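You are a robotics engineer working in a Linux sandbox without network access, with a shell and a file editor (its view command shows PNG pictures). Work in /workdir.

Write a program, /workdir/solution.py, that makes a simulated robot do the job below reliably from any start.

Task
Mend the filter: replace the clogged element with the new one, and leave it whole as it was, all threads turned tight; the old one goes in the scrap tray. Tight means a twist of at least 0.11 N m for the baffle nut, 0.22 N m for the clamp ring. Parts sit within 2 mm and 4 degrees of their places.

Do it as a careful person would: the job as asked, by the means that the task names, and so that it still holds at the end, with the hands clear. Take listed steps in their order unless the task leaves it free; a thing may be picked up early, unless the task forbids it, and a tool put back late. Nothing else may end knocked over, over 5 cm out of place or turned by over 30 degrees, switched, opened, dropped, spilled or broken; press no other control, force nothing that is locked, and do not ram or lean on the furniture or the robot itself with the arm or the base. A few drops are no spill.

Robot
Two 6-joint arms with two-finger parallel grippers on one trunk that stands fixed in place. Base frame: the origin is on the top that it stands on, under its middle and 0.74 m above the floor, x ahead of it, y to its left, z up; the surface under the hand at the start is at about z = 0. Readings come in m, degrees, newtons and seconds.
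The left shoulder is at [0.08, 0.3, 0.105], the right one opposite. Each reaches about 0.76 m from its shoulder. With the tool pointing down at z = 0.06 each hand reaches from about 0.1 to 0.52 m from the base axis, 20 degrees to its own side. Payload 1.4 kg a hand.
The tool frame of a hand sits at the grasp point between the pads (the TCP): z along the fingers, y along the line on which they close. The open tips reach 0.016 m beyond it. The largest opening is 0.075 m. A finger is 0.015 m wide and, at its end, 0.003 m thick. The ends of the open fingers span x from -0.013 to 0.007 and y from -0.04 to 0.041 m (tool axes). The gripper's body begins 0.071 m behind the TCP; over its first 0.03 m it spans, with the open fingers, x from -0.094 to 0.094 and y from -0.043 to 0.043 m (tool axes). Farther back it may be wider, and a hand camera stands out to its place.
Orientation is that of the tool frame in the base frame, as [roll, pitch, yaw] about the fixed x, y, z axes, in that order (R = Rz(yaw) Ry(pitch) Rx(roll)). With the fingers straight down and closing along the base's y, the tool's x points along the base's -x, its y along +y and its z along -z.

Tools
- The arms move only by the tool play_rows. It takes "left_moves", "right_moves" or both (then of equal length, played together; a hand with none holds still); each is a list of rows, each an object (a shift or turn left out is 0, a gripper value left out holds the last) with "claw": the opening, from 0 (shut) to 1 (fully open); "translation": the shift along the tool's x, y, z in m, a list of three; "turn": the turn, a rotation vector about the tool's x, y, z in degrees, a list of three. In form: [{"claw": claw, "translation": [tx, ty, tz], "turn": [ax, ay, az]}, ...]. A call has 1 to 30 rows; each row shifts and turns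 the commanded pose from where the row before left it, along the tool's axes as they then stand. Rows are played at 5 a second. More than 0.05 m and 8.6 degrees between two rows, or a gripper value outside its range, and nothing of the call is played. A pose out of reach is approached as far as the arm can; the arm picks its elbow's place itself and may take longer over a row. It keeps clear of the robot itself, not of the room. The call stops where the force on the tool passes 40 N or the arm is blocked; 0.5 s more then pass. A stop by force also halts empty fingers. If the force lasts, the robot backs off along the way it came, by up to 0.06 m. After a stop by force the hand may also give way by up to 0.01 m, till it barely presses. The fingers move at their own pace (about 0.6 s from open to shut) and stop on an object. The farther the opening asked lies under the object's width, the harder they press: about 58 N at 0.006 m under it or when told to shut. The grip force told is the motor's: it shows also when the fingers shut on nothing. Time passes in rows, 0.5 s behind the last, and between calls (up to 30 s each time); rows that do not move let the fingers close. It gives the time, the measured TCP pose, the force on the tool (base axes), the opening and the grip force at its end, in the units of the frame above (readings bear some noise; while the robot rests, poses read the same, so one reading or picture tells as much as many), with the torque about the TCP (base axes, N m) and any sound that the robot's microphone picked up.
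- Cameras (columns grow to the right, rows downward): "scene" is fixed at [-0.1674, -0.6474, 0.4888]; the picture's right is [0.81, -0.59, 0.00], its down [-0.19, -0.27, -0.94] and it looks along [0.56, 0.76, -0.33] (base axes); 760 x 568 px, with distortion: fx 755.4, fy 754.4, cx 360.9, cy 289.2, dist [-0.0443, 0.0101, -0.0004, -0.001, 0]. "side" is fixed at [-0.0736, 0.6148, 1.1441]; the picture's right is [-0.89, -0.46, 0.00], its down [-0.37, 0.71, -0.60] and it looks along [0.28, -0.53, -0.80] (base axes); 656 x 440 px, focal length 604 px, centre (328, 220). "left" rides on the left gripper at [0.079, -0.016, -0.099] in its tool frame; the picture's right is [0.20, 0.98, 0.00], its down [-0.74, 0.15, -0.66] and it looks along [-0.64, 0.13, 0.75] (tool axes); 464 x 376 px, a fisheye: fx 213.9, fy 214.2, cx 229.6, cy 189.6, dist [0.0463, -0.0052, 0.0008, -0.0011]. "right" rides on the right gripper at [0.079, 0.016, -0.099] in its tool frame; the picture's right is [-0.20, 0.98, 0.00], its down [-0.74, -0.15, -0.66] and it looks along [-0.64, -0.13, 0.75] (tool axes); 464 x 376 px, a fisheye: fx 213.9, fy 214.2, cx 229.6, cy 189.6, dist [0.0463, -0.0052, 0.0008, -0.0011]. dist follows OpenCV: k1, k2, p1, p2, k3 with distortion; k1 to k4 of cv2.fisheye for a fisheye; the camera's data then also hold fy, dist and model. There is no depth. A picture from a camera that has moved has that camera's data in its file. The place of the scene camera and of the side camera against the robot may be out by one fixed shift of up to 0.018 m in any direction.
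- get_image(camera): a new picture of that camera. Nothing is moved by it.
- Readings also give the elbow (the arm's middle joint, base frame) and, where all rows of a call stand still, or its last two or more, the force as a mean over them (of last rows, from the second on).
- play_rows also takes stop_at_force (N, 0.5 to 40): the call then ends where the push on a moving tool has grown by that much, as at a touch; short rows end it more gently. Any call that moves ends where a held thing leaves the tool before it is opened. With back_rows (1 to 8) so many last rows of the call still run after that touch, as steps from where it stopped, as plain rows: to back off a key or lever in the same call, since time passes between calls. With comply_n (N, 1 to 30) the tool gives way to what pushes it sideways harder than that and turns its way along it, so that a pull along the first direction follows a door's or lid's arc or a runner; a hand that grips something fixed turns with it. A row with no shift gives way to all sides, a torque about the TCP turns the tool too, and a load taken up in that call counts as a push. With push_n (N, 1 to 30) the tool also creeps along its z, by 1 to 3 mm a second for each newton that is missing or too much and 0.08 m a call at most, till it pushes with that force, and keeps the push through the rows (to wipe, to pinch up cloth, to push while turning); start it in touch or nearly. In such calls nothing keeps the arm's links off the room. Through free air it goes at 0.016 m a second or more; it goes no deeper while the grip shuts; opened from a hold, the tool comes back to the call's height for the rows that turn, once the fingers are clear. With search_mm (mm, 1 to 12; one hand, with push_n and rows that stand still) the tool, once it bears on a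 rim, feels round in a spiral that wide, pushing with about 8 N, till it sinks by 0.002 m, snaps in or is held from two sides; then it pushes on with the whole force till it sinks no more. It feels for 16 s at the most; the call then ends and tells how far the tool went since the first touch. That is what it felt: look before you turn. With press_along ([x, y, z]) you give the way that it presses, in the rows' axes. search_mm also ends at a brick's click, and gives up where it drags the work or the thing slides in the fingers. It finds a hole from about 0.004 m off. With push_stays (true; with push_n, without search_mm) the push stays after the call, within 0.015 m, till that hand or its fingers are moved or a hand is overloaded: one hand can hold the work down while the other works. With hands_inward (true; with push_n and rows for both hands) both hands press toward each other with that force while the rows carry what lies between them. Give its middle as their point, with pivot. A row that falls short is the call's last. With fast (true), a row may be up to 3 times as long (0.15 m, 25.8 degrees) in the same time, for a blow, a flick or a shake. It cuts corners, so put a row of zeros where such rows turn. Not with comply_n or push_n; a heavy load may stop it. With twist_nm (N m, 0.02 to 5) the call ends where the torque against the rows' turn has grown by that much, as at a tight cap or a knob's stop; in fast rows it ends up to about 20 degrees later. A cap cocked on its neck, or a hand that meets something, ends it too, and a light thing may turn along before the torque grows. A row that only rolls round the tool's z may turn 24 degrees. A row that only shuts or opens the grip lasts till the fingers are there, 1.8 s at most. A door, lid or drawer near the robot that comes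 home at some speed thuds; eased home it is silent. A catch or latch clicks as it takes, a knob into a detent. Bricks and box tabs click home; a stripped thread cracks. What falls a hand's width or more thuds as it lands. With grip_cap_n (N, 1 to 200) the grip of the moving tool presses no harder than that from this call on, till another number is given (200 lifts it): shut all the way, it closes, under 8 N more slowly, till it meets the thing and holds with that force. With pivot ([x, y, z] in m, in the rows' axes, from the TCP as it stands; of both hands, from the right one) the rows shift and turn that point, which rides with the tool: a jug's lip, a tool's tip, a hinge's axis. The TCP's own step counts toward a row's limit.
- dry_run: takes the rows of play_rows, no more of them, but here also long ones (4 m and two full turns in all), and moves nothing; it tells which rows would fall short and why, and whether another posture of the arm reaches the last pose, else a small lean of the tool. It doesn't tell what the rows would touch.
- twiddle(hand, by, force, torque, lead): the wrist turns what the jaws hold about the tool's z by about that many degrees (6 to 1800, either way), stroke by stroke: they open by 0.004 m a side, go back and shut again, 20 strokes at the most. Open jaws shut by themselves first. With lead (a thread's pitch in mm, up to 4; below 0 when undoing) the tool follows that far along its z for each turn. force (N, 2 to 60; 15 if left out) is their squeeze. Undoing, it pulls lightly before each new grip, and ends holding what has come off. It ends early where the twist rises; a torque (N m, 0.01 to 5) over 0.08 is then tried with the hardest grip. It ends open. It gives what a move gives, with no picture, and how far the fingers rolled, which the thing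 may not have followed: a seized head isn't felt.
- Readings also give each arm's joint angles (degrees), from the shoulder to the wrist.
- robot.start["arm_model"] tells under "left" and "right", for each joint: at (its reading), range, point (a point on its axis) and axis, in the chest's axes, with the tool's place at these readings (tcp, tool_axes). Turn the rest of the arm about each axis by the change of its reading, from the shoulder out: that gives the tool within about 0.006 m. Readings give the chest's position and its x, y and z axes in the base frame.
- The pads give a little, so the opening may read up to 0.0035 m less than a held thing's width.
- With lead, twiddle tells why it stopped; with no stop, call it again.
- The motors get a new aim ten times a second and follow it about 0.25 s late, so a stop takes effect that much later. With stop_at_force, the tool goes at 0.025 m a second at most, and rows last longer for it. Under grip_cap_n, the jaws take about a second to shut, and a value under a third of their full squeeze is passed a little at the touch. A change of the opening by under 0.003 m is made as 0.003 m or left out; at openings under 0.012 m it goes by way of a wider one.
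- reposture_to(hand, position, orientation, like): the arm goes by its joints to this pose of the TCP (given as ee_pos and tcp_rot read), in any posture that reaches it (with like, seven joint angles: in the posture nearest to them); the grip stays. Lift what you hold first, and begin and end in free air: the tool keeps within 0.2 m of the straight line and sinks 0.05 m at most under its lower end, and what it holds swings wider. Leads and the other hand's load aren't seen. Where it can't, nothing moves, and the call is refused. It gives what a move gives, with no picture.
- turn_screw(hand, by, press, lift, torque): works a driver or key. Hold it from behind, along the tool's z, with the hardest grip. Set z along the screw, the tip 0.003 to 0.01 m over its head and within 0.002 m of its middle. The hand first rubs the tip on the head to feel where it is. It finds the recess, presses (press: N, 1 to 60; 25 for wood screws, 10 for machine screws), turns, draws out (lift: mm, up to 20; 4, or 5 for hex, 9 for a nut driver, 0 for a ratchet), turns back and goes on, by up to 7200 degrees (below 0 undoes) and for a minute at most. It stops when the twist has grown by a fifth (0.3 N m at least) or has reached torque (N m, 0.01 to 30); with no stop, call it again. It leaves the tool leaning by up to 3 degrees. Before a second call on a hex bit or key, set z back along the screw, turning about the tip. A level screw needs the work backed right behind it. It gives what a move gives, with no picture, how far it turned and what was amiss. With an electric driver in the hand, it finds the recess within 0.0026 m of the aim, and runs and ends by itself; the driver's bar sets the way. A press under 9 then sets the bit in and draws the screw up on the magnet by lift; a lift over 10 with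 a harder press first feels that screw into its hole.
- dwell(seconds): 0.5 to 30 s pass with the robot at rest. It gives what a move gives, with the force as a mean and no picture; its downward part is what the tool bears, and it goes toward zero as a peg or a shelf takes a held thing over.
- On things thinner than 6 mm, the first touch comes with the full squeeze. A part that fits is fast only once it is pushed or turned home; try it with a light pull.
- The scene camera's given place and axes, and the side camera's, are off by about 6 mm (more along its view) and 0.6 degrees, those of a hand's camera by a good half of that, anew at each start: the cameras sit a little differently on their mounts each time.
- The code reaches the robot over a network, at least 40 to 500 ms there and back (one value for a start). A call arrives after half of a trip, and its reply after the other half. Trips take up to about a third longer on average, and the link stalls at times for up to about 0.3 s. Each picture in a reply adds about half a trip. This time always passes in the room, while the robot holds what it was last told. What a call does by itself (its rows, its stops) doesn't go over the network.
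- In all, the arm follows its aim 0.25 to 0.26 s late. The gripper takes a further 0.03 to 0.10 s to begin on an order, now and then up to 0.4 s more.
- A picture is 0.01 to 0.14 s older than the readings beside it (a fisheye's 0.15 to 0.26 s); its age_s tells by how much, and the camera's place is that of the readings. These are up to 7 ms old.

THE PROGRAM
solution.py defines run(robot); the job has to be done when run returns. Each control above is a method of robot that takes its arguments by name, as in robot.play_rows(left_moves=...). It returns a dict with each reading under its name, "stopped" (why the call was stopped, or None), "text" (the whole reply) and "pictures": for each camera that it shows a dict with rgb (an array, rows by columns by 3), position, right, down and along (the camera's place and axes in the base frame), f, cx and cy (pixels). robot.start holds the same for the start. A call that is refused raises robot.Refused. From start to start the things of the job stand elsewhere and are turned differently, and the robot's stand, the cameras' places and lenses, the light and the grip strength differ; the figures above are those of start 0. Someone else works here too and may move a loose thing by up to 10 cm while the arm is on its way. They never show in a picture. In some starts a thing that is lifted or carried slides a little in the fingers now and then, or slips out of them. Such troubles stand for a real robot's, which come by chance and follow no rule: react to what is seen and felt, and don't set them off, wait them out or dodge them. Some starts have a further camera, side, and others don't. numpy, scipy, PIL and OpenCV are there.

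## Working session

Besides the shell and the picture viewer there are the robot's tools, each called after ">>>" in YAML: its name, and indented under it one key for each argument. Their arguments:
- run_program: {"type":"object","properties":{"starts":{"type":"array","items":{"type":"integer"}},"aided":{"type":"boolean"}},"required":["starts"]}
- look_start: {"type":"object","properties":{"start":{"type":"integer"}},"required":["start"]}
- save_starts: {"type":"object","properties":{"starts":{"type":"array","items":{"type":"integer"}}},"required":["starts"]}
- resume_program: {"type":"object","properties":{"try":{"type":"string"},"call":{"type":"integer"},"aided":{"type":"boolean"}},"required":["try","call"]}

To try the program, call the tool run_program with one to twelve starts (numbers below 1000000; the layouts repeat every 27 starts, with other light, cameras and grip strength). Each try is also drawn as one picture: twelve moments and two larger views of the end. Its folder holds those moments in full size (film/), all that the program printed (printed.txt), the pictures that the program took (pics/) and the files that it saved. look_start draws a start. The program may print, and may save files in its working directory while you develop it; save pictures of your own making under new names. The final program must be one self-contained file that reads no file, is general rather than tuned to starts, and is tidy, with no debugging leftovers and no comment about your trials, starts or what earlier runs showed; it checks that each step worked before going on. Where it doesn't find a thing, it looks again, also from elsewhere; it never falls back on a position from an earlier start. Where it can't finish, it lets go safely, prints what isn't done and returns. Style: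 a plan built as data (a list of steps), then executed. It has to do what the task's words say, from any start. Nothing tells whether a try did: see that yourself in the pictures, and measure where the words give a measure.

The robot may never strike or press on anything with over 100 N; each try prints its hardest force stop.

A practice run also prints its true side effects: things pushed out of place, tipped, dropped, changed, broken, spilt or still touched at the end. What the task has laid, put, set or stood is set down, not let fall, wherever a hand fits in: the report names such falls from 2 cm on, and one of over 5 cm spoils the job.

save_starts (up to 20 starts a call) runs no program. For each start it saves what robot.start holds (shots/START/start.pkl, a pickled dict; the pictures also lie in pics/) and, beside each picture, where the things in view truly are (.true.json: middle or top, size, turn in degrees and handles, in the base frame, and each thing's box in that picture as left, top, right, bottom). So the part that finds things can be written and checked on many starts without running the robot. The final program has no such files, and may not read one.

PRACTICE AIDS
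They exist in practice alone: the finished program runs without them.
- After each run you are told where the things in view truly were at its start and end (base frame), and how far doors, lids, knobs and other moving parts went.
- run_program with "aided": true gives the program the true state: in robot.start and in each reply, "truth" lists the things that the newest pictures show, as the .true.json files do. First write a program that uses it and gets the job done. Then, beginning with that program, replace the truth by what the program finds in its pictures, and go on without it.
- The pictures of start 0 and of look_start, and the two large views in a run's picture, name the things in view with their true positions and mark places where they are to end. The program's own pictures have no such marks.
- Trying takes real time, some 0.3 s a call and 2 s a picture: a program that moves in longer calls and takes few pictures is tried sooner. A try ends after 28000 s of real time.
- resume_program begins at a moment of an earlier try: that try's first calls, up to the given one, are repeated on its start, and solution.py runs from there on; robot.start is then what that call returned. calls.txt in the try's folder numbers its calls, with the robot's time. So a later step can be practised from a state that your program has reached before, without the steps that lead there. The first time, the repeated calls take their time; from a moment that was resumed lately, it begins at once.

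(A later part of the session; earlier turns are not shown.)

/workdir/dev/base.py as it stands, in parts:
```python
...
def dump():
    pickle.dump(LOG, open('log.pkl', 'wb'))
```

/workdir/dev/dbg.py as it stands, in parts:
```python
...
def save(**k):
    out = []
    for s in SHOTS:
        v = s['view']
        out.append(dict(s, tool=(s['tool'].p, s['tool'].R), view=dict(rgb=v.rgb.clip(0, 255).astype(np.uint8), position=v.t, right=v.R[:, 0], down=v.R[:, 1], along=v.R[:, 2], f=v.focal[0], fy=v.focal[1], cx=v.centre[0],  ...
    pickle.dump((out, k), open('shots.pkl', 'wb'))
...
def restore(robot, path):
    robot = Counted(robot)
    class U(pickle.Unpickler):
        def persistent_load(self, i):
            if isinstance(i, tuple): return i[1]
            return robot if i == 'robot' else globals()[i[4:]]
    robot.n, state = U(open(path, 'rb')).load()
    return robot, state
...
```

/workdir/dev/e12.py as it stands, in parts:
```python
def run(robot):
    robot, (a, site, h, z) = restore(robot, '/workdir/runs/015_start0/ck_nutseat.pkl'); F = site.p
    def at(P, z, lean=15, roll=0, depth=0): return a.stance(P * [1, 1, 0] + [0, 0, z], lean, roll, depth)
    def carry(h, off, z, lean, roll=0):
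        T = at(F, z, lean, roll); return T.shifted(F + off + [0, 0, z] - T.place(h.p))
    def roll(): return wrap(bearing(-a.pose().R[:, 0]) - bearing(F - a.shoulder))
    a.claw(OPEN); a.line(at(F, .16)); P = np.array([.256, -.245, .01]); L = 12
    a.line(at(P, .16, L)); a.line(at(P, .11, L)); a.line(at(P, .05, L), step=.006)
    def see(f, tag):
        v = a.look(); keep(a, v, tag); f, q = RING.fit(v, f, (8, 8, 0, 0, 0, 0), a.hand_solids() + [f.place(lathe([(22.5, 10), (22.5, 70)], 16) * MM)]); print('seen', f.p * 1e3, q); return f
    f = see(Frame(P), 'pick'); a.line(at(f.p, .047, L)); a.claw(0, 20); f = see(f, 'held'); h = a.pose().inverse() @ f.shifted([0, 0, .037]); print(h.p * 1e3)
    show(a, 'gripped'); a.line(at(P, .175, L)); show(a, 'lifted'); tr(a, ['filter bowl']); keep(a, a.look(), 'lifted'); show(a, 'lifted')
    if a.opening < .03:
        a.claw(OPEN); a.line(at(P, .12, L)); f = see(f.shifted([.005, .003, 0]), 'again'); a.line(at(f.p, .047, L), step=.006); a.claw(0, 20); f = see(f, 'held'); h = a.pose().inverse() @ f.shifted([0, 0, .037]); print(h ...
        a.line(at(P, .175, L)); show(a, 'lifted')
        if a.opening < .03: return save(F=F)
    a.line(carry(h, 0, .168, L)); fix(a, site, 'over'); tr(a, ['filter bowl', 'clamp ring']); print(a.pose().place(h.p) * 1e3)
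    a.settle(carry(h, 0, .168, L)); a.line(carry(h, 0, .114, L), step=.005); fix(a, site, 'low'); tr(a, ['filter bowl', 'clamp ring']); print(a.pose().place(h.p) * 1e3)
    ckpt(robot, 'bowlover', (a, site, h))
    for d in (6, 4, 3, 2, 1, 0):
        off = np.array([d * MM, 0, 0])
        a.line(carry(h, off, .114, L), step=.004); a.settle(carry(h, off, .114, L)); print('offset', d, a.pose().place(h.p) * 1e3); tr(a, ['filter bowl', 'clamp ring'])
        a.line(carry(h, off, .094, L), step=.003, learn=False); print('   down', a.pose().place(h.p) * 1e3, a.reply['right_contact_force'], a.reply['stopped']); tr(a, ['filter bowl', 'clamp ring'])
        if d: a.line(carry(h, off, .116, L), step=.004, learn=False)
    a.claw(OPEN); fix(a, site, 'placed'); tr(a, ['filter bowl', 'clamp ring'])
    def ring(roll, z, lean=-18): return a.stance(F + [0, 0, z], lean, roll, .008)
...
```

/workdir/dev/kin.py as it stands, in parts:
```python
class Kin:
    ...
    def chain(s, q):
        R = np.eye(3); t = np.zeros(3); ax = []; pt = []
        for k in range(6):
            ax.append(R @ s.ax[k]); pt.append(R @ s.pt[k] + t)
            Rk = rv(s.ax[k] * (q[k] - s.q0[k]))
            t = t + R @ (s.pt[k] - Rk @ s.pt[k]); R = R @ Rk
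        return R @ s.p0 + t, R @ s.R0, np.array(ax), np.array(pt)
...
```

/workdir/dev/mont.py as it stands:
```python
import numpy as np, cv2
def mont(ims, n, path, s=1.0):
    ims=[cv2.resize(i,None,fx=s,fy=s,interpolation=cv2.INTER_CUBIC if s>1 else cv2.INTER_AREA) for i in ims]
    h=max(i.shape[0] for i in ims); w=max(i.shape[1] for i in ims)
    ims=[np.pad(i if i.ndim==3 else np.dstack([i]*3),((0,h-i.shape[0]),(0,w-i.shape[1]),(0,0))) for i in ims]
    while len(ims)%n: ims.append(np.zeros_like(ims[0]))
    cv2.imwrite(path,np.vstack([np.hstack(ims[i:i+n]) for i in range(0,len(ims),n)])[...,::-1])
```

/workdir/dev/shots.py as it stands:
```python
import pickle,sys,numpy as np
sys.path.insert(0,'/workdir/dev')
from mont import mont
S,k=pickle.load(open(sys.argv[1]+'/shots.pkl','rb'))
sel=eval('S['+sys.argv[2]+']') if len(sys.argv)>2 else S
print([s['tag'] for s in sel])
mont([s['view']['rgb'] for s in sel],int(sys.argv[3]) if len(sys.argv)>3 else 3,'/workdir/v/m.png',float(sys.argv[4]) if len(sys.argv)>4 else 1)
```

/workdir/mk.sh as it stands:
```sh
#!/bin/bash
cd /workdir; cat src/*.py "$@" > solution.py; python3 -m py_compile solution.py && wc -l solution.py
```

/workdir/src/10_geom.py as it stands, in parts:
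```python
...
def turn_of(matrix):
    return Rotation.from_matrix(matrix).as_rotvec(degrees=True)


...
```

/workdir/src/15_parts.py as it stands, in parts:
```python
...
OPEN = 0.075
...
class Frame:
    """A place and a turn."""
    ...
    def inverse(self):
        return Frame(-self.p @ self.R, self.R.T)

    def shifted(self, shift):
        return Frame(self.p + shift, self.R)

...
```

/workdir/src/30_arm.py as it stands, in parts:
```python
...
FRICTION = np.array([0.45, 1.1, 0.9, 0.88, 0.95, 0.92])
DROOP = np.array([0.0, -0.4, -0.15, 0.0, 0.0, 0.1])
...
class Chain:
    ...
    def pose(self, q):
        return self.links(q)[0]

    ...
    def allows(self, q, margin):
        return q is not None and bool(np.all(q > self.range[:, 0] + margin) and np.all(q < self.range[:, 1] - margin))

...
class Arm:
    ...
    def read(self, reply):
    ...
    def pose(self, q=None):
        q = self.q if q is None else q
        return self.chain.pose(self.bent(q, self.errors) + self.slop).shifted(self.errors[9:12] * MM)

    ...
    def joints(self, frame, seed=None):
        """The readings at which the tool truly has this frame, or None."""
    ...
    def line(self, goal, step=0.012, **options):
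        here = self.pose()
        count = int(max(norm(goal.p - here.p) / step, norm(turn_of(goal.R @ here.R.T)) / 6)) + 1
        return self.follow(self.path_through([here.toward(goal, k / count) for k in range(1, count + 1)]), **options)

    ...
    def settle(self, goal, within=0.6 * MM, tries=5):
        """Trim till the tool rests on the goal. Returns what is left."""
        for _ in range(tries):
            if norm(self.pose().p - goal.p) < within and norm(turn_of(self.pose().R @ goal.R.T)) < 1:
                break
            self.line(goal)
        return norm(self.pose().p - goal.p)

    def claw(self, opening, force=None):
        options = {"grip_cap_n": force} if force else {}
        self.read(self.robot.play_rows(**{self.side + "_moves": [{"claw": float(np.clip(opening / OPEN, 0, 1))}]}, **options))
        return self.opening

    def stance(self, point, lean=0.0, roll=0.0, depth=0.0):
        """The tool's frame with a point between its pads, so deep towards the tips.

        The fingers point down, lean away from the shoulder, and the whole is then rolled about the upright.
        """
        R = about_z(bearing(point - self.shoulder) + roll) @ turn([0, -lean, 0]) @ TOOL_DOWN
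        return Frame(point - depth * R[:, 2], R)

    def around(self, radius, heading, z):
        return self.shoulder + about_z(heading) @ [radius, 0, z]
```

>>> resume_program:
  try: "015_start0"
  call: 497
  aided: true

```text
start 0: the program ran to its end; ended at 880 s after 28 calls; force stops 0; side effects: af bowl is still touched; picture: runs/018_start0/film.png
truly, at the start (base frame, m): new element middle [0.388, -0.193, 0.018], turned 177.0 degrees; filter bowl middle [0.26, -0.05, 0.098], turned -90.0 degrees; baffle nut middle [0.26, -0.05, 0.098], turned -90.0 degrees; clamp ring middle [0.26, -0.05, 0.057], turned -90.0 degrees; clogged element middle [0.26, -0.05, 0.072], turned -90.0 degrees; scrap top [0.177, 0.148, 0.004], turned -95.0 degrees; scrap tray middle [0.177, 0.148, 0.015], turned -95.0 degrees; filter leaflet middle [0.589, -0.05, 0.234], turned -90.0 degrees
truly, at the end (base frame, m): new element middle [0.261, -0.05, 0.072], turned -149.0 degrees; filter bowl middle [0.255, -0.244, 0.171], turned -156.0 degrees; baffle nut middle [0.26, -0.05, 0.098], turned -78.0 degrees; clamp ring middle [0.256, -0.244, 0.13], turned -95.0 degrees; clogged element middle [0.36, -0.278, 0.018], turned -138.0 degrees; scrap top [0.177, 0.148, 0.004], turned -95.0 degrees; scrap tray middle [0.177, 0.148, 0.015], turned -95.0 degrees; filter leaflet middle [0.589, -0.05, 0.234], turned -90.0 degrees
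, 17.0], -95.0, 1)]
lift t=869.9 p=[ 256.46 -246.01   76.07] lag=[-0.25 -0.33 -1.67  1.03 -0.71 -0.7 ] f=[0.9, 1.2, -1.5] tq=[0.01, -0.05, 0.0] o=0.0426 g=44.8 
    truth [('filter', [255.0, -244.0, 77.0], -156.0, 0), ('clamp ', [256.0, -244.0, 36.0], -94.0, 0)]
lift t=871.1 p=[ 254.53 -245.93   95.67] lag=[ 0.34  0.22 -2.05  1.13 -0.68  0.72] f=[0.4, -0.7, -1.4] tq=[-0.02, -0.05, -0.01] o=0.0426 g=45.2 
    truth [('filter', [254.0, -244.0, 97.0], -156.0, 0), ('clamp ', [254.0, -244.0, 56.0], -95.0, 0)]
lift t=872.3 p=[ 255.6  -245.51  113.49] lag=[ 0.44  1.04 -1.9   1.22 -0.61 -1.19] f=[-1.4, -0.6, -2.5] tq=[0.0, -0.03, -0.03] o=0.0426 g=44.5 
    truth [('filter', [255.0, -244.0, 115.0], -156.0, 1), ('clamp ', [255.0, -244.0, 74.0], -95.0, 1)]
lift t=873.5 p=[ 255.07 -246.16  135.05] lag=[ 0.46 -0.25 -1.85  1.11  0.63 -0.78] f=[1.4, -0.5, -1.4] tq=[0.01, -0.02, 0.02] o=0.0426 g=44.8 
    truth [('filter', [254.0, -245.0, 136.0], -156.0, 0), ('clamp ', [254.0, -245.0, 95.0], -95.0, 0)]
lift t=874.7 p=[ 255.08 -245.99  154.85] lag=[ 0.39  1.06 -1.7   0.97  0.62  0.92] f=[-2.0, -1.1, -1.7] tq=[0.01, 0.01, 0.03] o=0.0426 g=45.5 
    truth [('filter', [254.0, -244.0, 156.0], -156.0, 1), ('clamp ', [254.0, -244.0, 115.0], -95.0, 1)]
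lift t=875.9 p=[ 254.79 -246.13  174.84] lag=[ 0.47  1.13 -1.77  0.99  0.57 -1.06] f=[0.3, 0.2, -2.3] tq=[0.05, -0.02, -0.03] o=0.0426 g=45.3 
    truth [('filter', [253.0, -244.0, 176.0], -156.0, 1), ('clamp ', [254.0, -244.0, 135.0], -95.0, 1)]
lift t=876.9 p=[ 252.72 -246.74  175.87] lag=[ 0.43 -0.33 -1.57  0.36  0.59 -1.01] f=[0.4, -0.1, -1.5] tq=[0.04, -0.01, -0.02] o=0.0426 g=45.4 
    truth [('filter', [252.0, -245.0, 177.0], -156.0, 0), ('clamp ', [252.0, -245.0, 136.0], -95.0, 0)]
lift t=877.9 p=[ 252.55 -247.02  169.92] lag=[ 0.37 -0.07  0.29 -1.47  0.49 -0.97] f=[0.3, 0.3, 0.1] tq=[0.01, 0.05, -0.05] o=0.0426 g=44.6 
    truth [('filter', [253.0, -244.0, 171.0], -156.0, 0), ('clamp ', [254.0, -244.0, 130.0], -95.0, 0)]
lift t=878.9 p=[ 254.37 -246.53  173.42] lag=[ 0.39  1.37 -2.27  1.28  0.53 -0.85] f=[-0.7, -0.5, -1.4] tq=[0.04, -0.01, -0.04] o=0.0426 g=44.8 
    truth [('filter', [254.0, -244.0, 175.0], -156.0, 0), ('clamp ', [254.0, -244.0, 134.0], -95.0, 0)]
lift t=879.9 p=[ 254.53 -246.39  170.4 ] lag=[ 0.35 -0.75  0.64 -1.56  0.57  1.07] f=[1.8, 1.1, 0.0] tq=[-0.01, 0.02, 0.06] o=0.0426 g=45.3 
    truth [('filter', [255.0, -244.0, 171.0], -156.0, 0), ('clamp ', [255.0, -244.0, 130.0], -95.0, 0)]
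CKPT lifted 525
```

```bash
cd /workdir; sed -i 's/a.claw(0, 20); f = see/a.claw(0, 50); f = see/g' dev/e12.py; ./mk.sh dev/dbg.py dev/prep.py dev/e12.py
```

```text
768 solution.py
```

>>> resume_program:
  try: "015_start0"
  call: 497
  aided: true

```text
start 0: the program ran to its end; ended at 1113 s after 185 calls; force stops 0; side effects: af head is still touched; af element is still touched; picture: runs/019_start0/film.png
truly, at the start (base frame, m): new element middle [0.388, -0.193, 0.018], turned 177.0 degrees; filter bowl middle [0.26, -0.05, 0.098], turned -90.0 degrees; baffle nut middle [0.26, -0.05, 0.098], turned -90.0 degrees; clamp ring middle [0.26, -0.05, 0.057], turned -90.0 degrees; clogged element middle [0.26, -0.05, 0.072], turned -90.0 degrees; scrap top [0.177, 0.148, 0.004], turned -95.0 degrees; scrap tray middle [0.177, 0.148, 0.015], turned -95.0 degrees; filter leaflet middle [0.589, -0.05, 0.234], turned -90.0 degrees
truly, at the end (base frame, m): new element middle [0.261, -0.05, 0.072], turned -150.0 degrees; filter bowl middle [0.273, -0.186, 0.026], turned 155.0 degrees; baffle nut middle [0.26, -0.05, 0.098], turned -82.0 degrees; clamp ring middle [0.281, -0.172, 0.03], turned 114.0 degrees; clogged element middle [0.36, -0.278, 0.018], turned -138.0 degrees; scrap top [0.177, 0.148, 0.004], turned -95.0 degrees; scrap tray middle [0.177, 0.148, 0.015], turned -95.0 degrees; filter leaflet middle [0.589, -0.05, 0.234], turned -90.0 degrees
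0, 99)]
offset 0 [260.84 -47.66 120.36]
    truth [('filter', [273.0, -186.0, 26.0], 155.0, 105), ('clamp ', [281.0, -172.0, 30.0], 114.0, 99)]
   down [260.55 -48.08 118.21] [-1.9, -1.0, 19.4] None
    truth [('filter', [273.0, -186.0, 26.0], 155.0, 105), ('clamp ', [281.0, -172.0, 30.0], 114.0, 99)]
    truth [('filter', [273.0, -186.0, 26.0], 155.0, 105), ('clamp ', [281.0, -172.0, 30.0], 114.0, 99)]
CKPT ringon 595
0 -0.07 0.0387    truth [('clamp ', [281.0, -172.0, 30.0], 114.0, 99), ('filter', [273.0, -186.0, 26.0], 155.0, 105)]
1 0.08 0.027    truth [('clamp ', [281.0, -172.0, 30.0], 114.0, 99), ('filter', [273.0, -186.0, 26.0], 155.0, 105)]
2 0.05 0.0273    truth [('clamp ', [281.0, -172.0, 30.0], 114.0, 99), ('filter', [273.0, -186.0, 26.0], 155.0, 105)]
3 0.12 0.0282    truth [('clamp ', [281.0, -172.0, 30.0], 114.0, 99), ('filter', [273.0, -186.0, 26.0], 155.0, 105)]
4 0.1 0.027    truth [('clamp ', [281.0, -172.0, 30.0], 114.0, 99), ('filter', [273.0, -186.0, 26.0], 155.0, 105)]
5 0.09 0.027    truth [('clamp ', [281.0, -172.0, 30.0], 114.0, 99), ('filter', [273.0, -186.0, 26.0], 155.0, 105)]
6 0.01 0.018    truth [('clamp ', [281.0, -172.0, 30.0], 114.0, 99), ('filter', [273.0, -186.0, 26.0], 155.0, 105)]
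7 -0.03 0.0489    truth [('clamp ', [281.0, -172.0, 30.0], 114.0, 99), ('filter', [273.0, -186.0, 26.0], 155.0, 105)]
8 0.3 0.0426    truth [('clamp ', [281.0, -172.0, 30.0], 114.0, 99), ('filter', [273.0, -186.0, 26.0], 155.0, 105)]
CKPT ringseat 643
-53 -50.53 tq [-0.54, -0.18, 0.59] 114.0 0.03 [] None
-56 -52.03 tq [-0.6, -0.24, 0.84] 114.0 0.03 [] None
-59 -58.55 tq [-0.51, -0.07, 0.17] 114.0 0.03 [] None
-62 -61.89 tq [-0.18, 0.08, 0.22] 114.0 0.03 [] None
-65 -63.1 tq [-0.19, 0.07, 0.36] 114.0 0.03 [] None
-68 -66.15 tq [-0.57, 0.07, 0.6] 114.0 0.03 [] None
-71 -68.07 tq [-0.78, 0.0, 0.77] 114.0 0.03 [] None
-74 -70.29 tq [-0.99, 0.05, 0.88] 114.0 0.03 [] None
-77 -74.65 tq [-0.77, 0.14, 0.54] 114.0 0.03 [] None
-80 -77.73 tq [-0.54, 0.11, 0.52] 114.0 0.03 [] None
-83 -81.68 tq [-0.05, -0.01, 0.05] 114.0 0.03 [] None
-86 -84.7 tq [-0.19, 0.18, 0.25] 114.0 0.03 [] None
-89 -87.23 tq [-0.32, 0.18, 0.39] 114.0 0.03 [] None
-92 -89.72 tq [-0.35, 0.21, 0.54] 114.0 0.03 [] None
-95 -91.86 tq [-0.44, 0.2, 0.62] 114.0 0.03 [] None
-98 -93.99 tq [-0.29, 0.08, 0.63] 114.0 0.03 [] None
-101 -99.44 tq [-0.26, -0.18, 0.1] 114.0 0.03 [] None
-104 -102.65 tq [-0.37, 0.0, 0.35] 114.0 0.03 [] None
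-107 -104.17 tq [-0.23, -0.15, 0.55] 114.0 0.03 [] None
```

```bash
cd /workdir; cut -c1-250 runs/019_start0/printed.txt | head -16; sed -n 504,524p runs/019_start0/calls.txt | tr '\n' ';'; python3 dev/shots.py runs/019_start0 :6 3 1.2
```

```text
seen [ 255.06 -246.19   10.  ] 0.7563025210084033
seen [ 254.72 -246.79   10.  ] 0.6890756302521008
[2.79 0.36 1.27]
gripped t=870.8 p=[ 257.17 -246.49   48.86] lag=[-0.12 -0.21  0.27 -0.78 -0.8  -0.7 ] f=[1.1, 0.3, 1.6] tq=[-0.03, 0.05, -0.05] o=0.0423 g=44.8 
lifted t=873.8 p=[ 257.54 -244.    174.11] lag=[ 0.23  1.22 -2.02  1.38 -0.78  0.44] f=[-0.7, -1.8, -1.0] tq=[-0.03, -0.03, -0.01] o=0.0423 g=45.0 
    truth [('filter', [253.0, -243.0, 172.0], -156.0, 1)]
lifted t=875.1 p=[ 254.98 -244.59  173.87] lag=[ 0.28  1.26 -2.08  0.79 -0.74  0.48] f=[0.5, -1.1, -1.6] tq=[-0.05, -0.04, 0.02] o=0.0423 g=44.7 
    truth [('filter', [273.0, -186.0, 26.0], 155.0, 105), ('clamp ', [281.0, -172.0, 30.0], 114.0, 99)]
[ 259.72 -100.69  168.9 ]
    truth [('filter', [273.0, -186.0, 26.0], 155.0, 105), ('clamp ', [281.0, -172.0, 30.0], 114.0, 99)]
[260.64 -47.87 120.74]
CKPT bowlover 526
offset 6 [261.42 -49.17 119.46]
    truth [('filter', [273.0, -186.0, 26.0], 155.0, 105), ('clamp ', [281.0, -172.0, 30.0], 114.0, 99)]
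   down [261.4  -49.14 117.87] [-3.3, -0.5, 19.5] None
    truth [('filter', [273.0, -186.0, 26.0], 155.0, 105), ('clamp ', [281.0, -172.0, 30.0], 114.0, 99)]
504 867.0 s get_image;505 867.9 s play_rows;506 869.7 s play_rows;507 870.8 s dwell;508 870.9 s get_image;509 873.8 s play_rows;510 873.9 s get_image;511 875.1 s dwell;512 875.2 s get_image;513 878.6 s play_rows;514 879.7 s dwell;515 879.8 s get_image;516 880.1 s get_image;517 881.0 s reposture_to;518 882.6 s play_rows;519 883.4 s play_rows;520 884.2 s play_rows;521 885.1 s play_rows;522 885.9 s play_rows;523 889.0 s play_rows;524 890.1 s dwell;['pick', 'held', 'lifted', 'over', 'low', 'placed']
```

View /workdir/v/m.png

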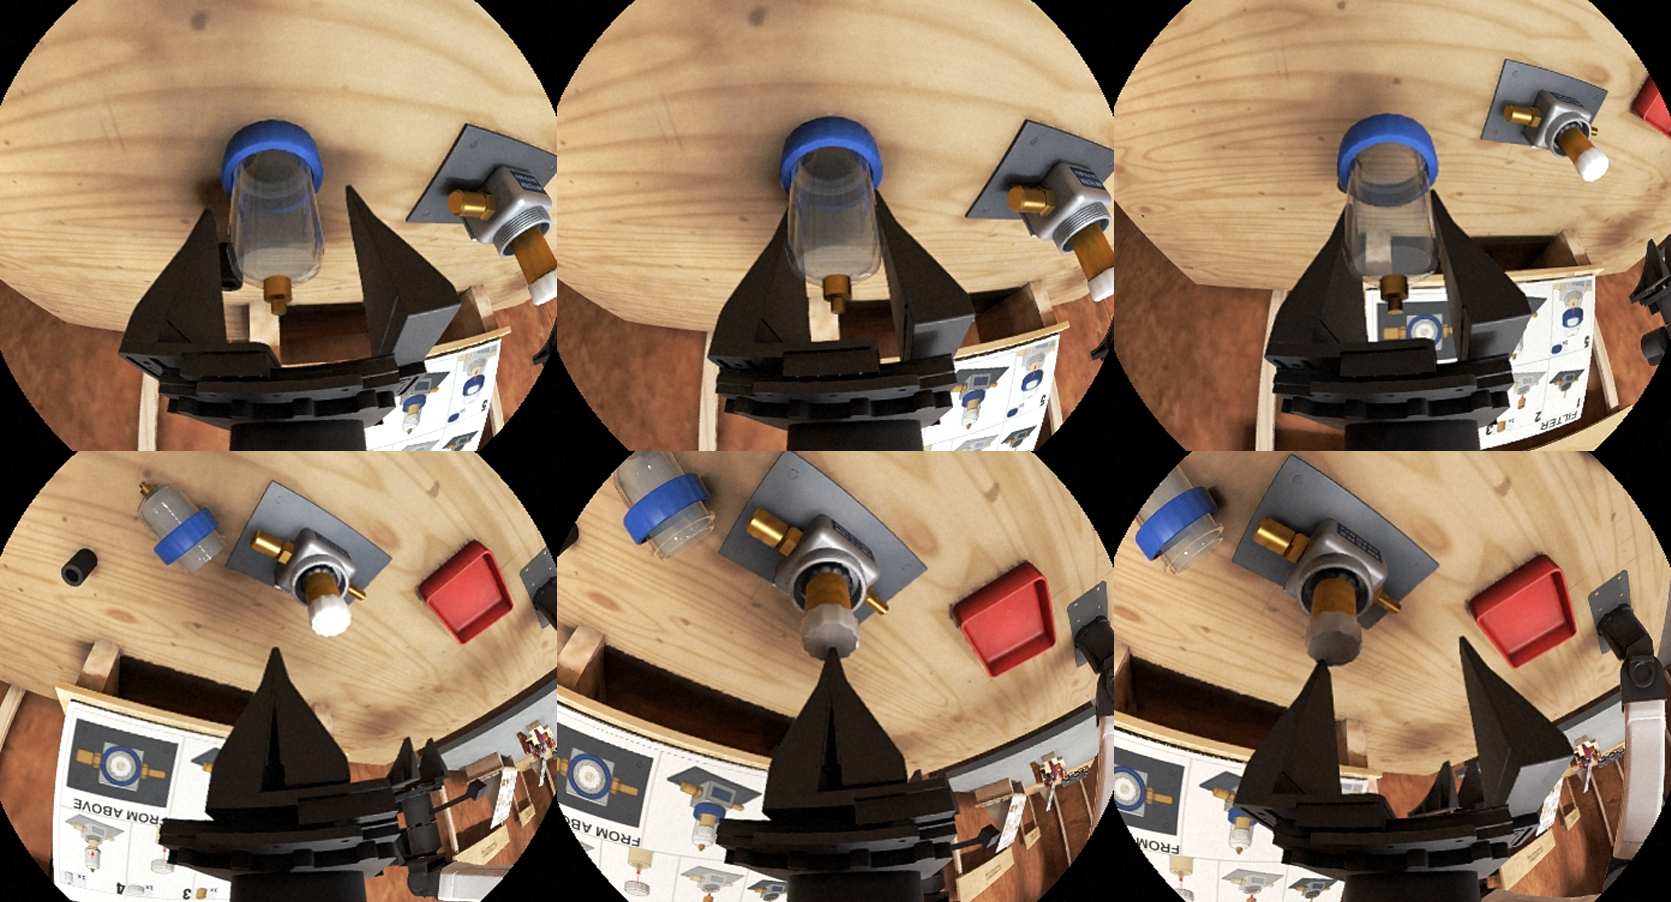

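```bash
cd /workdir
python3 - <<'E'
s=open('dev/e12.py').read()
i=s.index("    a.claw(OPEN); a.line(at(F, .16))"); j=s.index("    a.line(carry(h, 0, .168, L));")
s=s[:i]+"    L = 12; h = Frame([.0012, 0, -.0005])\n"+s[j:]
s=s.replace("robot, (a, site, h, z) = restore(robot, '/workdir/runs/015_start0/ck_nutseat.pkl')","robot, (a, site) = restore(robot, '/workdir/runs/018_start0/ck_lifted.pkl')")
s=s.replace("    a.settle(carry(h, 0, .168, L));","    if a.opening < .04: print('lost'); return save(F=F)\n    a.settle(carry(h, 0, .168, L));")
open('dev/e12.py','w').write(s)
E
./mk.sh dev/dbg.py dev/prep.py dev/e12.py
```

```text
760 solution.py
```

>>> resume_program:
  try: "018_start0"
  call: 525
  aided: true

```text
start 0: the program ran to its end; ended at 1149 s after 211 calls; force stops 0; side effects: af ring is still touched; picture: runs/020_start0/film.png
truly, at the start (base frame, m): new element middle [0.388, -0.193, 0.018], turned 177.0 degrees; filter bowl middle [0.26, -0.05, 0.098], turned -90.0 degrees; baffle nut middle [0.26, -0.05, 0.098], turned -90.0 degrees; clamp ring middle [0.26, -0.05, 0.057], turned -90.0 degrees; clogged element middle [0.26, -0.05, 0.072], turned -90.0 degrees; scrap top [0.177, 0.148, 0.004], turned -95.0 degrees; scrap tray middle [0.177, 0.148, 0.015], turned -95.0 degrees; filter leaflet middle [0.589, -0.05, 0.234], turned -90.0 degrees
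truly, at the end (base frame, m): new element middle [0.261, -0.05, 0.072], turned -149.0 degrees; filter bowl middle [0.26, -0.05, 0.098], turned -116.0 degrees; baffle nut middle [0.26, -0.05, 0.098], turned -78.0 degrees; clamp ring middle [0.26, -0.05, 0.057], turned -54.0 degrees; clogged element middle [0.36, -0.278, 0.018], turned -138.0 degrees; scrap top [0.177, 0.148, 0.004], turned -95.0 degrees; scrap tray middle [0.177, 0.148, 0.015], turned -95.0 degrees; filter leaflet middle [0.589, -0.05, 0.234], turned -90.0 degrees
 truth [('clamp ', [260.0, -50.0, 61.0], -125.0, 0), ('filter', [260.0, -50.0, 98.0], -116.0, 0)]
6 0.06 0.0579    truth [('clamp ', [260.0, -50.0, 60.0], 163.0, 0), ('filter', [260.0, -50.0, 98.0], -116.0, 0)]
7 0.04 0.0588    truth [('clamp ', [260.0, -50.0, 60.0], 89.0, 0), ('filter', [260.0, -50.0, 98.0], -116.0, 0)]
8 0.03 0.0588    truth [('clamp ', [260.0, -50.0, 59.0], 16.0, 0), ('filter', [260.0, -50.0, 98.0], -116.0, 0)]
9 0.1 0.0582    truth [('clamp ', [260.0, -50.0, 59.0], -59.0, 0), ('filter', [260.0, -50.0, 98.0], -116.0, 0)]
10 0.06 0.0582    truth [('clamp ', [260.0, -50.0, 59.0], -131.0, 0), ('filter', [260.0, -50.0, 98.0], -116.0, 0)]
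11 0.05 0.0588    truth [('clamp ', [260.0, -50.0, 58.0], 155.0, 0), ('filter', [260.0, -50.0, 98.0], -116.0, 0)]
12 0.06 0.0588    truth [('clamp ', [260.0, -50.0, 58.0], 81.0, 0), ('filter', [260.0, -50.0, 98.0], -116.0, 0)]
13 0.1 0.0579    truth [('clamp ', [260.0, -50.0, 57.0], 6.0, 0), ('filter', [260.0, -50.0, 98.0], -116.0, 0)]
14 0.16 0.0588    truth [('clamp ', [260.0, -50.0, 57.0], -43.0, 0), ('filter', [260.0, -50.0, 98.0], -116.0, 0)]
15 0.14 0.0591    truth [('clamp ', [260.0, -50.0, 57.0], -45.0, 0), ('filter', [260.0, -50.0, 98.0], -116.0, 0)]
16 0.15 0.0591    truth [('clamp ', [260.0, -50.0, 57.0], -45.0, 0), ('filter', [260.0, -50.0, 98.0], -116.0, 0)]
17 0.11 0.0591    truth [('clamp ', [260.0, -50.0, 57.0], -46.0, 0), ('filter', [260.0, -50.0, 98.0], -116.0, 0)]
CKPT ringseat 697
-53 -50.56 tq [-1.09, 0.87, 0.99] -46.0 0.057 [] None
-56 -51.98 tq [-0.96, 0.6, 1.09] -47.0 0.057 [] None
-59 -53.79 tq [-0.92, 0.21, 1.17] -48.0 0.057 [] None
-62 -55.93 tq [-0.67, -0.05, 1.13] -49.0 0.057 [] None
-65 -59.31 tq [-0.43, -0.15, 0.9] -49.0 0.057 [] None
-68 -63.98 tq [-0.31, -0.18, 0.95] -49.0 0.057 [] None
-71 -65.38 tq [-1.3, 0.1, 1.28] -50.0 0.057 [] None
-74 -67.62 tq [-0.96, -0.11, 1.27] -51.0 0.057 [] None
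-77 -69.45 tq [-1.24, 0.66, 1.75] -52.0 0.057 [] None
-80 -71.71 tq [-1.13, 0.2, 1.62] -53.0 0.057 [] None
-83 -74.15 tq [-1.0, 0.15, 1.65] -53.0 0.057 [] None
-86 -76.71 tq [-0.88, 0.23, 1.72] -54.0 0.057 [] None
-89 -82.02 tq [-0.59, 0.04, 1.17] -54.0 0.057 [] None
-92 -86.39 tq [-0.39, -0.03, 0.91] -54.0 0.057 [] None
-95 -91.62 tq [-0.74, 0.29, 0.95] -54.0 0.057 [] None
-98 -93.06 tq [-0.99, 0.35, 1.27] -54.0 0.057 [] None
-101 -94.82 tq [-0.91, 0.48, 1.45] -54.0 0.057 [] None
-104 -96.27 tq [-0.94, 0.4, 1.68] -54.0 0.057 [] None
-107 -98.8 tq [-0.76, 0.62, 1.74] -54.0 0.057 [] None
```

```bash
cd /workdir; cut -c1-200 runs/020_start0/printed.txt | head -42
```

```text
    truth [('filter', [261.0, -50.0, 168.0], -120.0, 1), ('clamp ', [261.0, -51.0, 127.0], -59.0, 1)]
[260.13 -51.63 167.67]
    truth [('filter', [261.0, -48.0, 109.0], -120.0, 1), ('clamp ', [261.0, -48.0, 68.0], -58.0, 1)]
[260.27 -48.79 108.34]
CKPT bowlover 538
offset 6 [262.93 -51.19 114.03]
    truth [('filter', [263.0, -49.0, 115.0], -120.0, 1), ('clamp ', [262.0, -49.0, 74.0], -58.0, 1)]
   down [262.68 -51.   100.82] [-2.2, 0.5, 9.8] None
    truth [('filter', [262.0, -48.0, 104.0], -117.0, 1), ('clamp ', [262.0, -49.0, 65.0], -36.0, 4)]
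offset 4 [261.91 -50.21 111.06]
    truth [('filter', [262.0, -49.0, 113.0], -117.0, 2), ('clamp ', [262.0, -49.0, 72.0], -37.0, 2)]
   down [261.61 -50.88  99.89] [-0.7, 1.8, 5.9] None
    truth [('filter', [262.0, -49.0, 103.0], -117.0, 2), ('clamp ', [262.0, -49.0, 65.0], -38.0, 4)]
offset 3 [261.82 -51.2  113.22]
    truth [('filter', [262.0, -50.0, 116.0], -117.0, 2), ('clamp ', [262.0, -50.0, 75.0], -38.0, 2)]
   down [261.82 -50.96  99.73] [-2.7, 0.0, 8.5] None
    truth [('filter', [262.0, -49.0, 104.0], -118.0, 2), ('clamp ', [263.0, -49.0, 65.0], -38.0, 4)]
offset 2 [261.24 -50.23 112.72]
    truth [('filter', [262.0, -49.0, 115.0], -118.0, 2), ('clamp ', [263.0, -49.0, 74.0], -38.0, 2)]
   down [261.48 -50.02 100.26] [-1.0, 0.6, 4.8] None
    truth [('filter', [262.0, -49.0, 104.0], -118.0, 2), ('clamp ', [263.0, -49.0, 65.0], -38.0, 4)]
offset 1 [260.9  -49.64 112.17]
    truth [('filter', [261.0, -48.0, 115.0], -118.0, 2), ('clamp ', [262.0, -48.0, 74.0], -38.0, 2)]
   down [261.12 -49.65 100.12] [0.6, 1.1, 4.9] None
    truth [('filter', [262.0, -49.0, 104.0], -117.0, 2), ('clamp ', [263.0, -49.0, 66.0], -38.0, 4)]
offset 0 [259.79 -49.67 113.1 ]
    truth [('filter', [260.0, -48.0, 116.0], -118.0, 2), ('clamp ', [261.0, -48.0, 75.0], -39.0, 2)]
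   down [260.03 -49.42  99.98] [-1.4, -1.6, 9.7] None
    truth [('filter', [261.0, -48.0, 104.0], -118.0, 2), ('clamp ', [262.0, -48.0, 65.0], -39.0, 4)]
    truth [('filter', [260.0, -50.0, 98.0], -116.0, 0), ('clamp ', [260.0, -50.0, 63.0], -40.0, 0)]
CKPT ringon 607
0 0.06 0.0588    truth [('clamp ', [260.0, -50.0, 63.0], -114.0, 0), ('filter', [260.0, -50.0, 98.0], -116.0, 0)]
1 0.06 0.0588    truth [('clamp ', [260.0, -50.0, 62.0], 172.0, 0), ('filter', [260.0, -50.0, 98.0], -116.0, 0)]
2 0.03 0.0579    truth [('clamp ', [260.0, -50.0, 62.0], 98.0, 0), ('filter', [260.0, -50.0, 98.0], -116.0, 0)]
3 0.05 0.0585    truth [('clamp ', [260.0, -50.0, 61.0], 24.0, 0), ('filter', [260.0, -50.0, 98.0], -116.0, 0)]
4 0.1 0.0588    truth [('clamp ', [260.0, -50.0, 61.0], -49.0, 0), ('filter', [260.0, -50.0, 98.0], -116.0, 0)]
5 0.06 0.0585    truth [('clamp ', [260.0, -50.0, 61.0], -125.0, 0), ('filter', [260.0, -50.0, 98.0], -116.0, 0)]
6 0.06 0.0579    truth [('clamp ', [260.0, -50.0, 60.0], 163.0, 0), ('filter', [260.0, -50.0, 98.0], -116.0, 0)]
7 0.04 0.0588    truth [('clamp ', [260.0, -50.0, 60.0], 89.0, 0), ('filter', [260.0, -50.0, 98.0], -116.0, 0)]
8 0.03 0.0588    truth [('clamp ', [260.0, -50.0, 59.0], 16.0, 0), ('filter', [260.0, -50.0, 98.0], -116.0, 0)]
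9 0.1 0.0582    truth [('clamp ', [260.0, -50.0, 59.0], -59.0, 0), ('filter', [260.0, -50.0, 98.0], -116.0, 0)]
10 0.06 0.0582    truth [('clamp ', [260.0, -50.0, 59.0], -131.0, 0), ('filter', [260.0, -50.0, 98.0], -116.0, 0)]
```

```bash
cd /workdir
cat > dev/e14.py <<'E'
def run(robot):
    robot, (a, site) = restore(robot, '/workdir/runs/010_start0/ck_prep.pkl'); F = site.p
    a.band, a.droop = FRICTION.copy(), DROOP.copy()
    rng = np.random.default_rng(0); log = []
    def at(P, z, lean=15, roll=0, depth=0): return a.stance(P * [1, 1, 0] + [0, 0, z], lean, roll, depth)
    def rec(tag, goal): log.append((tag, a.command.copy(), a.motors.copy(), a.joints(goal), a.pose().p - goal.p, a.reply['time_s']))
    P = np.array([.28, -.22, 0])
    a.line(at(F, .18)); a.line(at(P, .18))
    for k in range(24):
        goal = at(P + rng.uniform(-.03, .03, 3), .11, 5, rng.uniform(-30, 30))
        a.line(goal.shifted([0, 0, .03]), learn=False)
        a.line(goal, learn=False, step=.012 if k % 2 else .005); rec('line', goal)
        a.read(robot.dwell(seconds=.5)); rec('dwell', goal)
        if k < 6: a.read(robot.dwell(seconds=1)); rec('dwell2', goal)
        for j in range(3):
            a.line(goal, learn=False, lead=(1, .9, .8)[k % 3]); rec('trim', goal)
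            a.read(robot.dwell(seconds=.5)); rec('tdwell', goal)
    pickle.dump(log, open('log.pkl', 'wb'))
    a.line(at(P, .18)); out = []
    for k in range(150):
        r, hd, z, lean, roll = rng.uniform(.1, .3), rng.uniform(-10, 110), rng.uniform(.02, .12), rng.uniform(-25, 45), rng.uniform(-110, 110)
        goal = a.stance(a.around(r, hd, z), lean, roll); q = a.joints(goal)
        if not a.chain.allows(q, 3): continue
        up = a.joints(a.stance(a.around(r, hd, z + .0), lean, roll))
        st = a.chain.pose(a.command).inverse() @ a.chain.pose(q)
        rp = robot.dry_run(right_moves=[{'translation': st.p.tolist(), 'turn': turn_of(st.R).tolist()}])
        out.append((q, rp['text']))
    pickle.dump(out, open('dry.pkl', 'wb'))
E
./mk.sh dev/dbg.py dev/prep.py dev/e14.py
```

```text
754 solution.py
```

>>> resume_program:
  try: "010_start0"
  call: 23

```text
start 0: the program ran to its end; ended at 310 s after 367 calls; force stops 0; side effects: none; picture: runs/021_start0/film.png
truly, at the start (base frame, m): new element middle [0.388, -0.193, 0.018], turned 177.0 degrees; filter bowl middle [0.26, -0.05, 0.098], turned -90.0 degrees; baffle nut middle [0.26, -0.05, 0.098], turned -90.0 degrees; clamp ring middle [0.26, -0.05, 0.057], turned -90.0 degrees; clogged element middle [0.26, -0.05, 0.072], turned -90.0 degrees; scrap top [0.177, 0.148, 0.004], turned -95.0 degrees; scrap tray middle [0.177, 0.148, 0.015], turned -95.0 degrees; filter leaflet middle [0.589, -0.05, 0.234], turned -90.0 degrees
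truly, at the end (base frame, m): new element middle [0.388, -0.193, 0.018], turned 177.0 degrees; filter bowl middle [0.26, -0.05, 0.098], turned -90.0 degrees; baffle nut middle [0.26, -0.05, 0.098], turned -90.0 degrees; clamp ring middle [0.26, -0.05, 0.057], turned -90.0 degrees; clogged element middle [0.26, -0.05, 0.072], turned -90.0 degrees; scrap top [0.177, 0.148, 0.004], turned -95.0 degrees; scrap tray middle [0.177, 0.148, 0.015], turned -95.0 degrees; filter leaflet middle [0.589, -0.05, 0.234], turned -90.0 degrees
```

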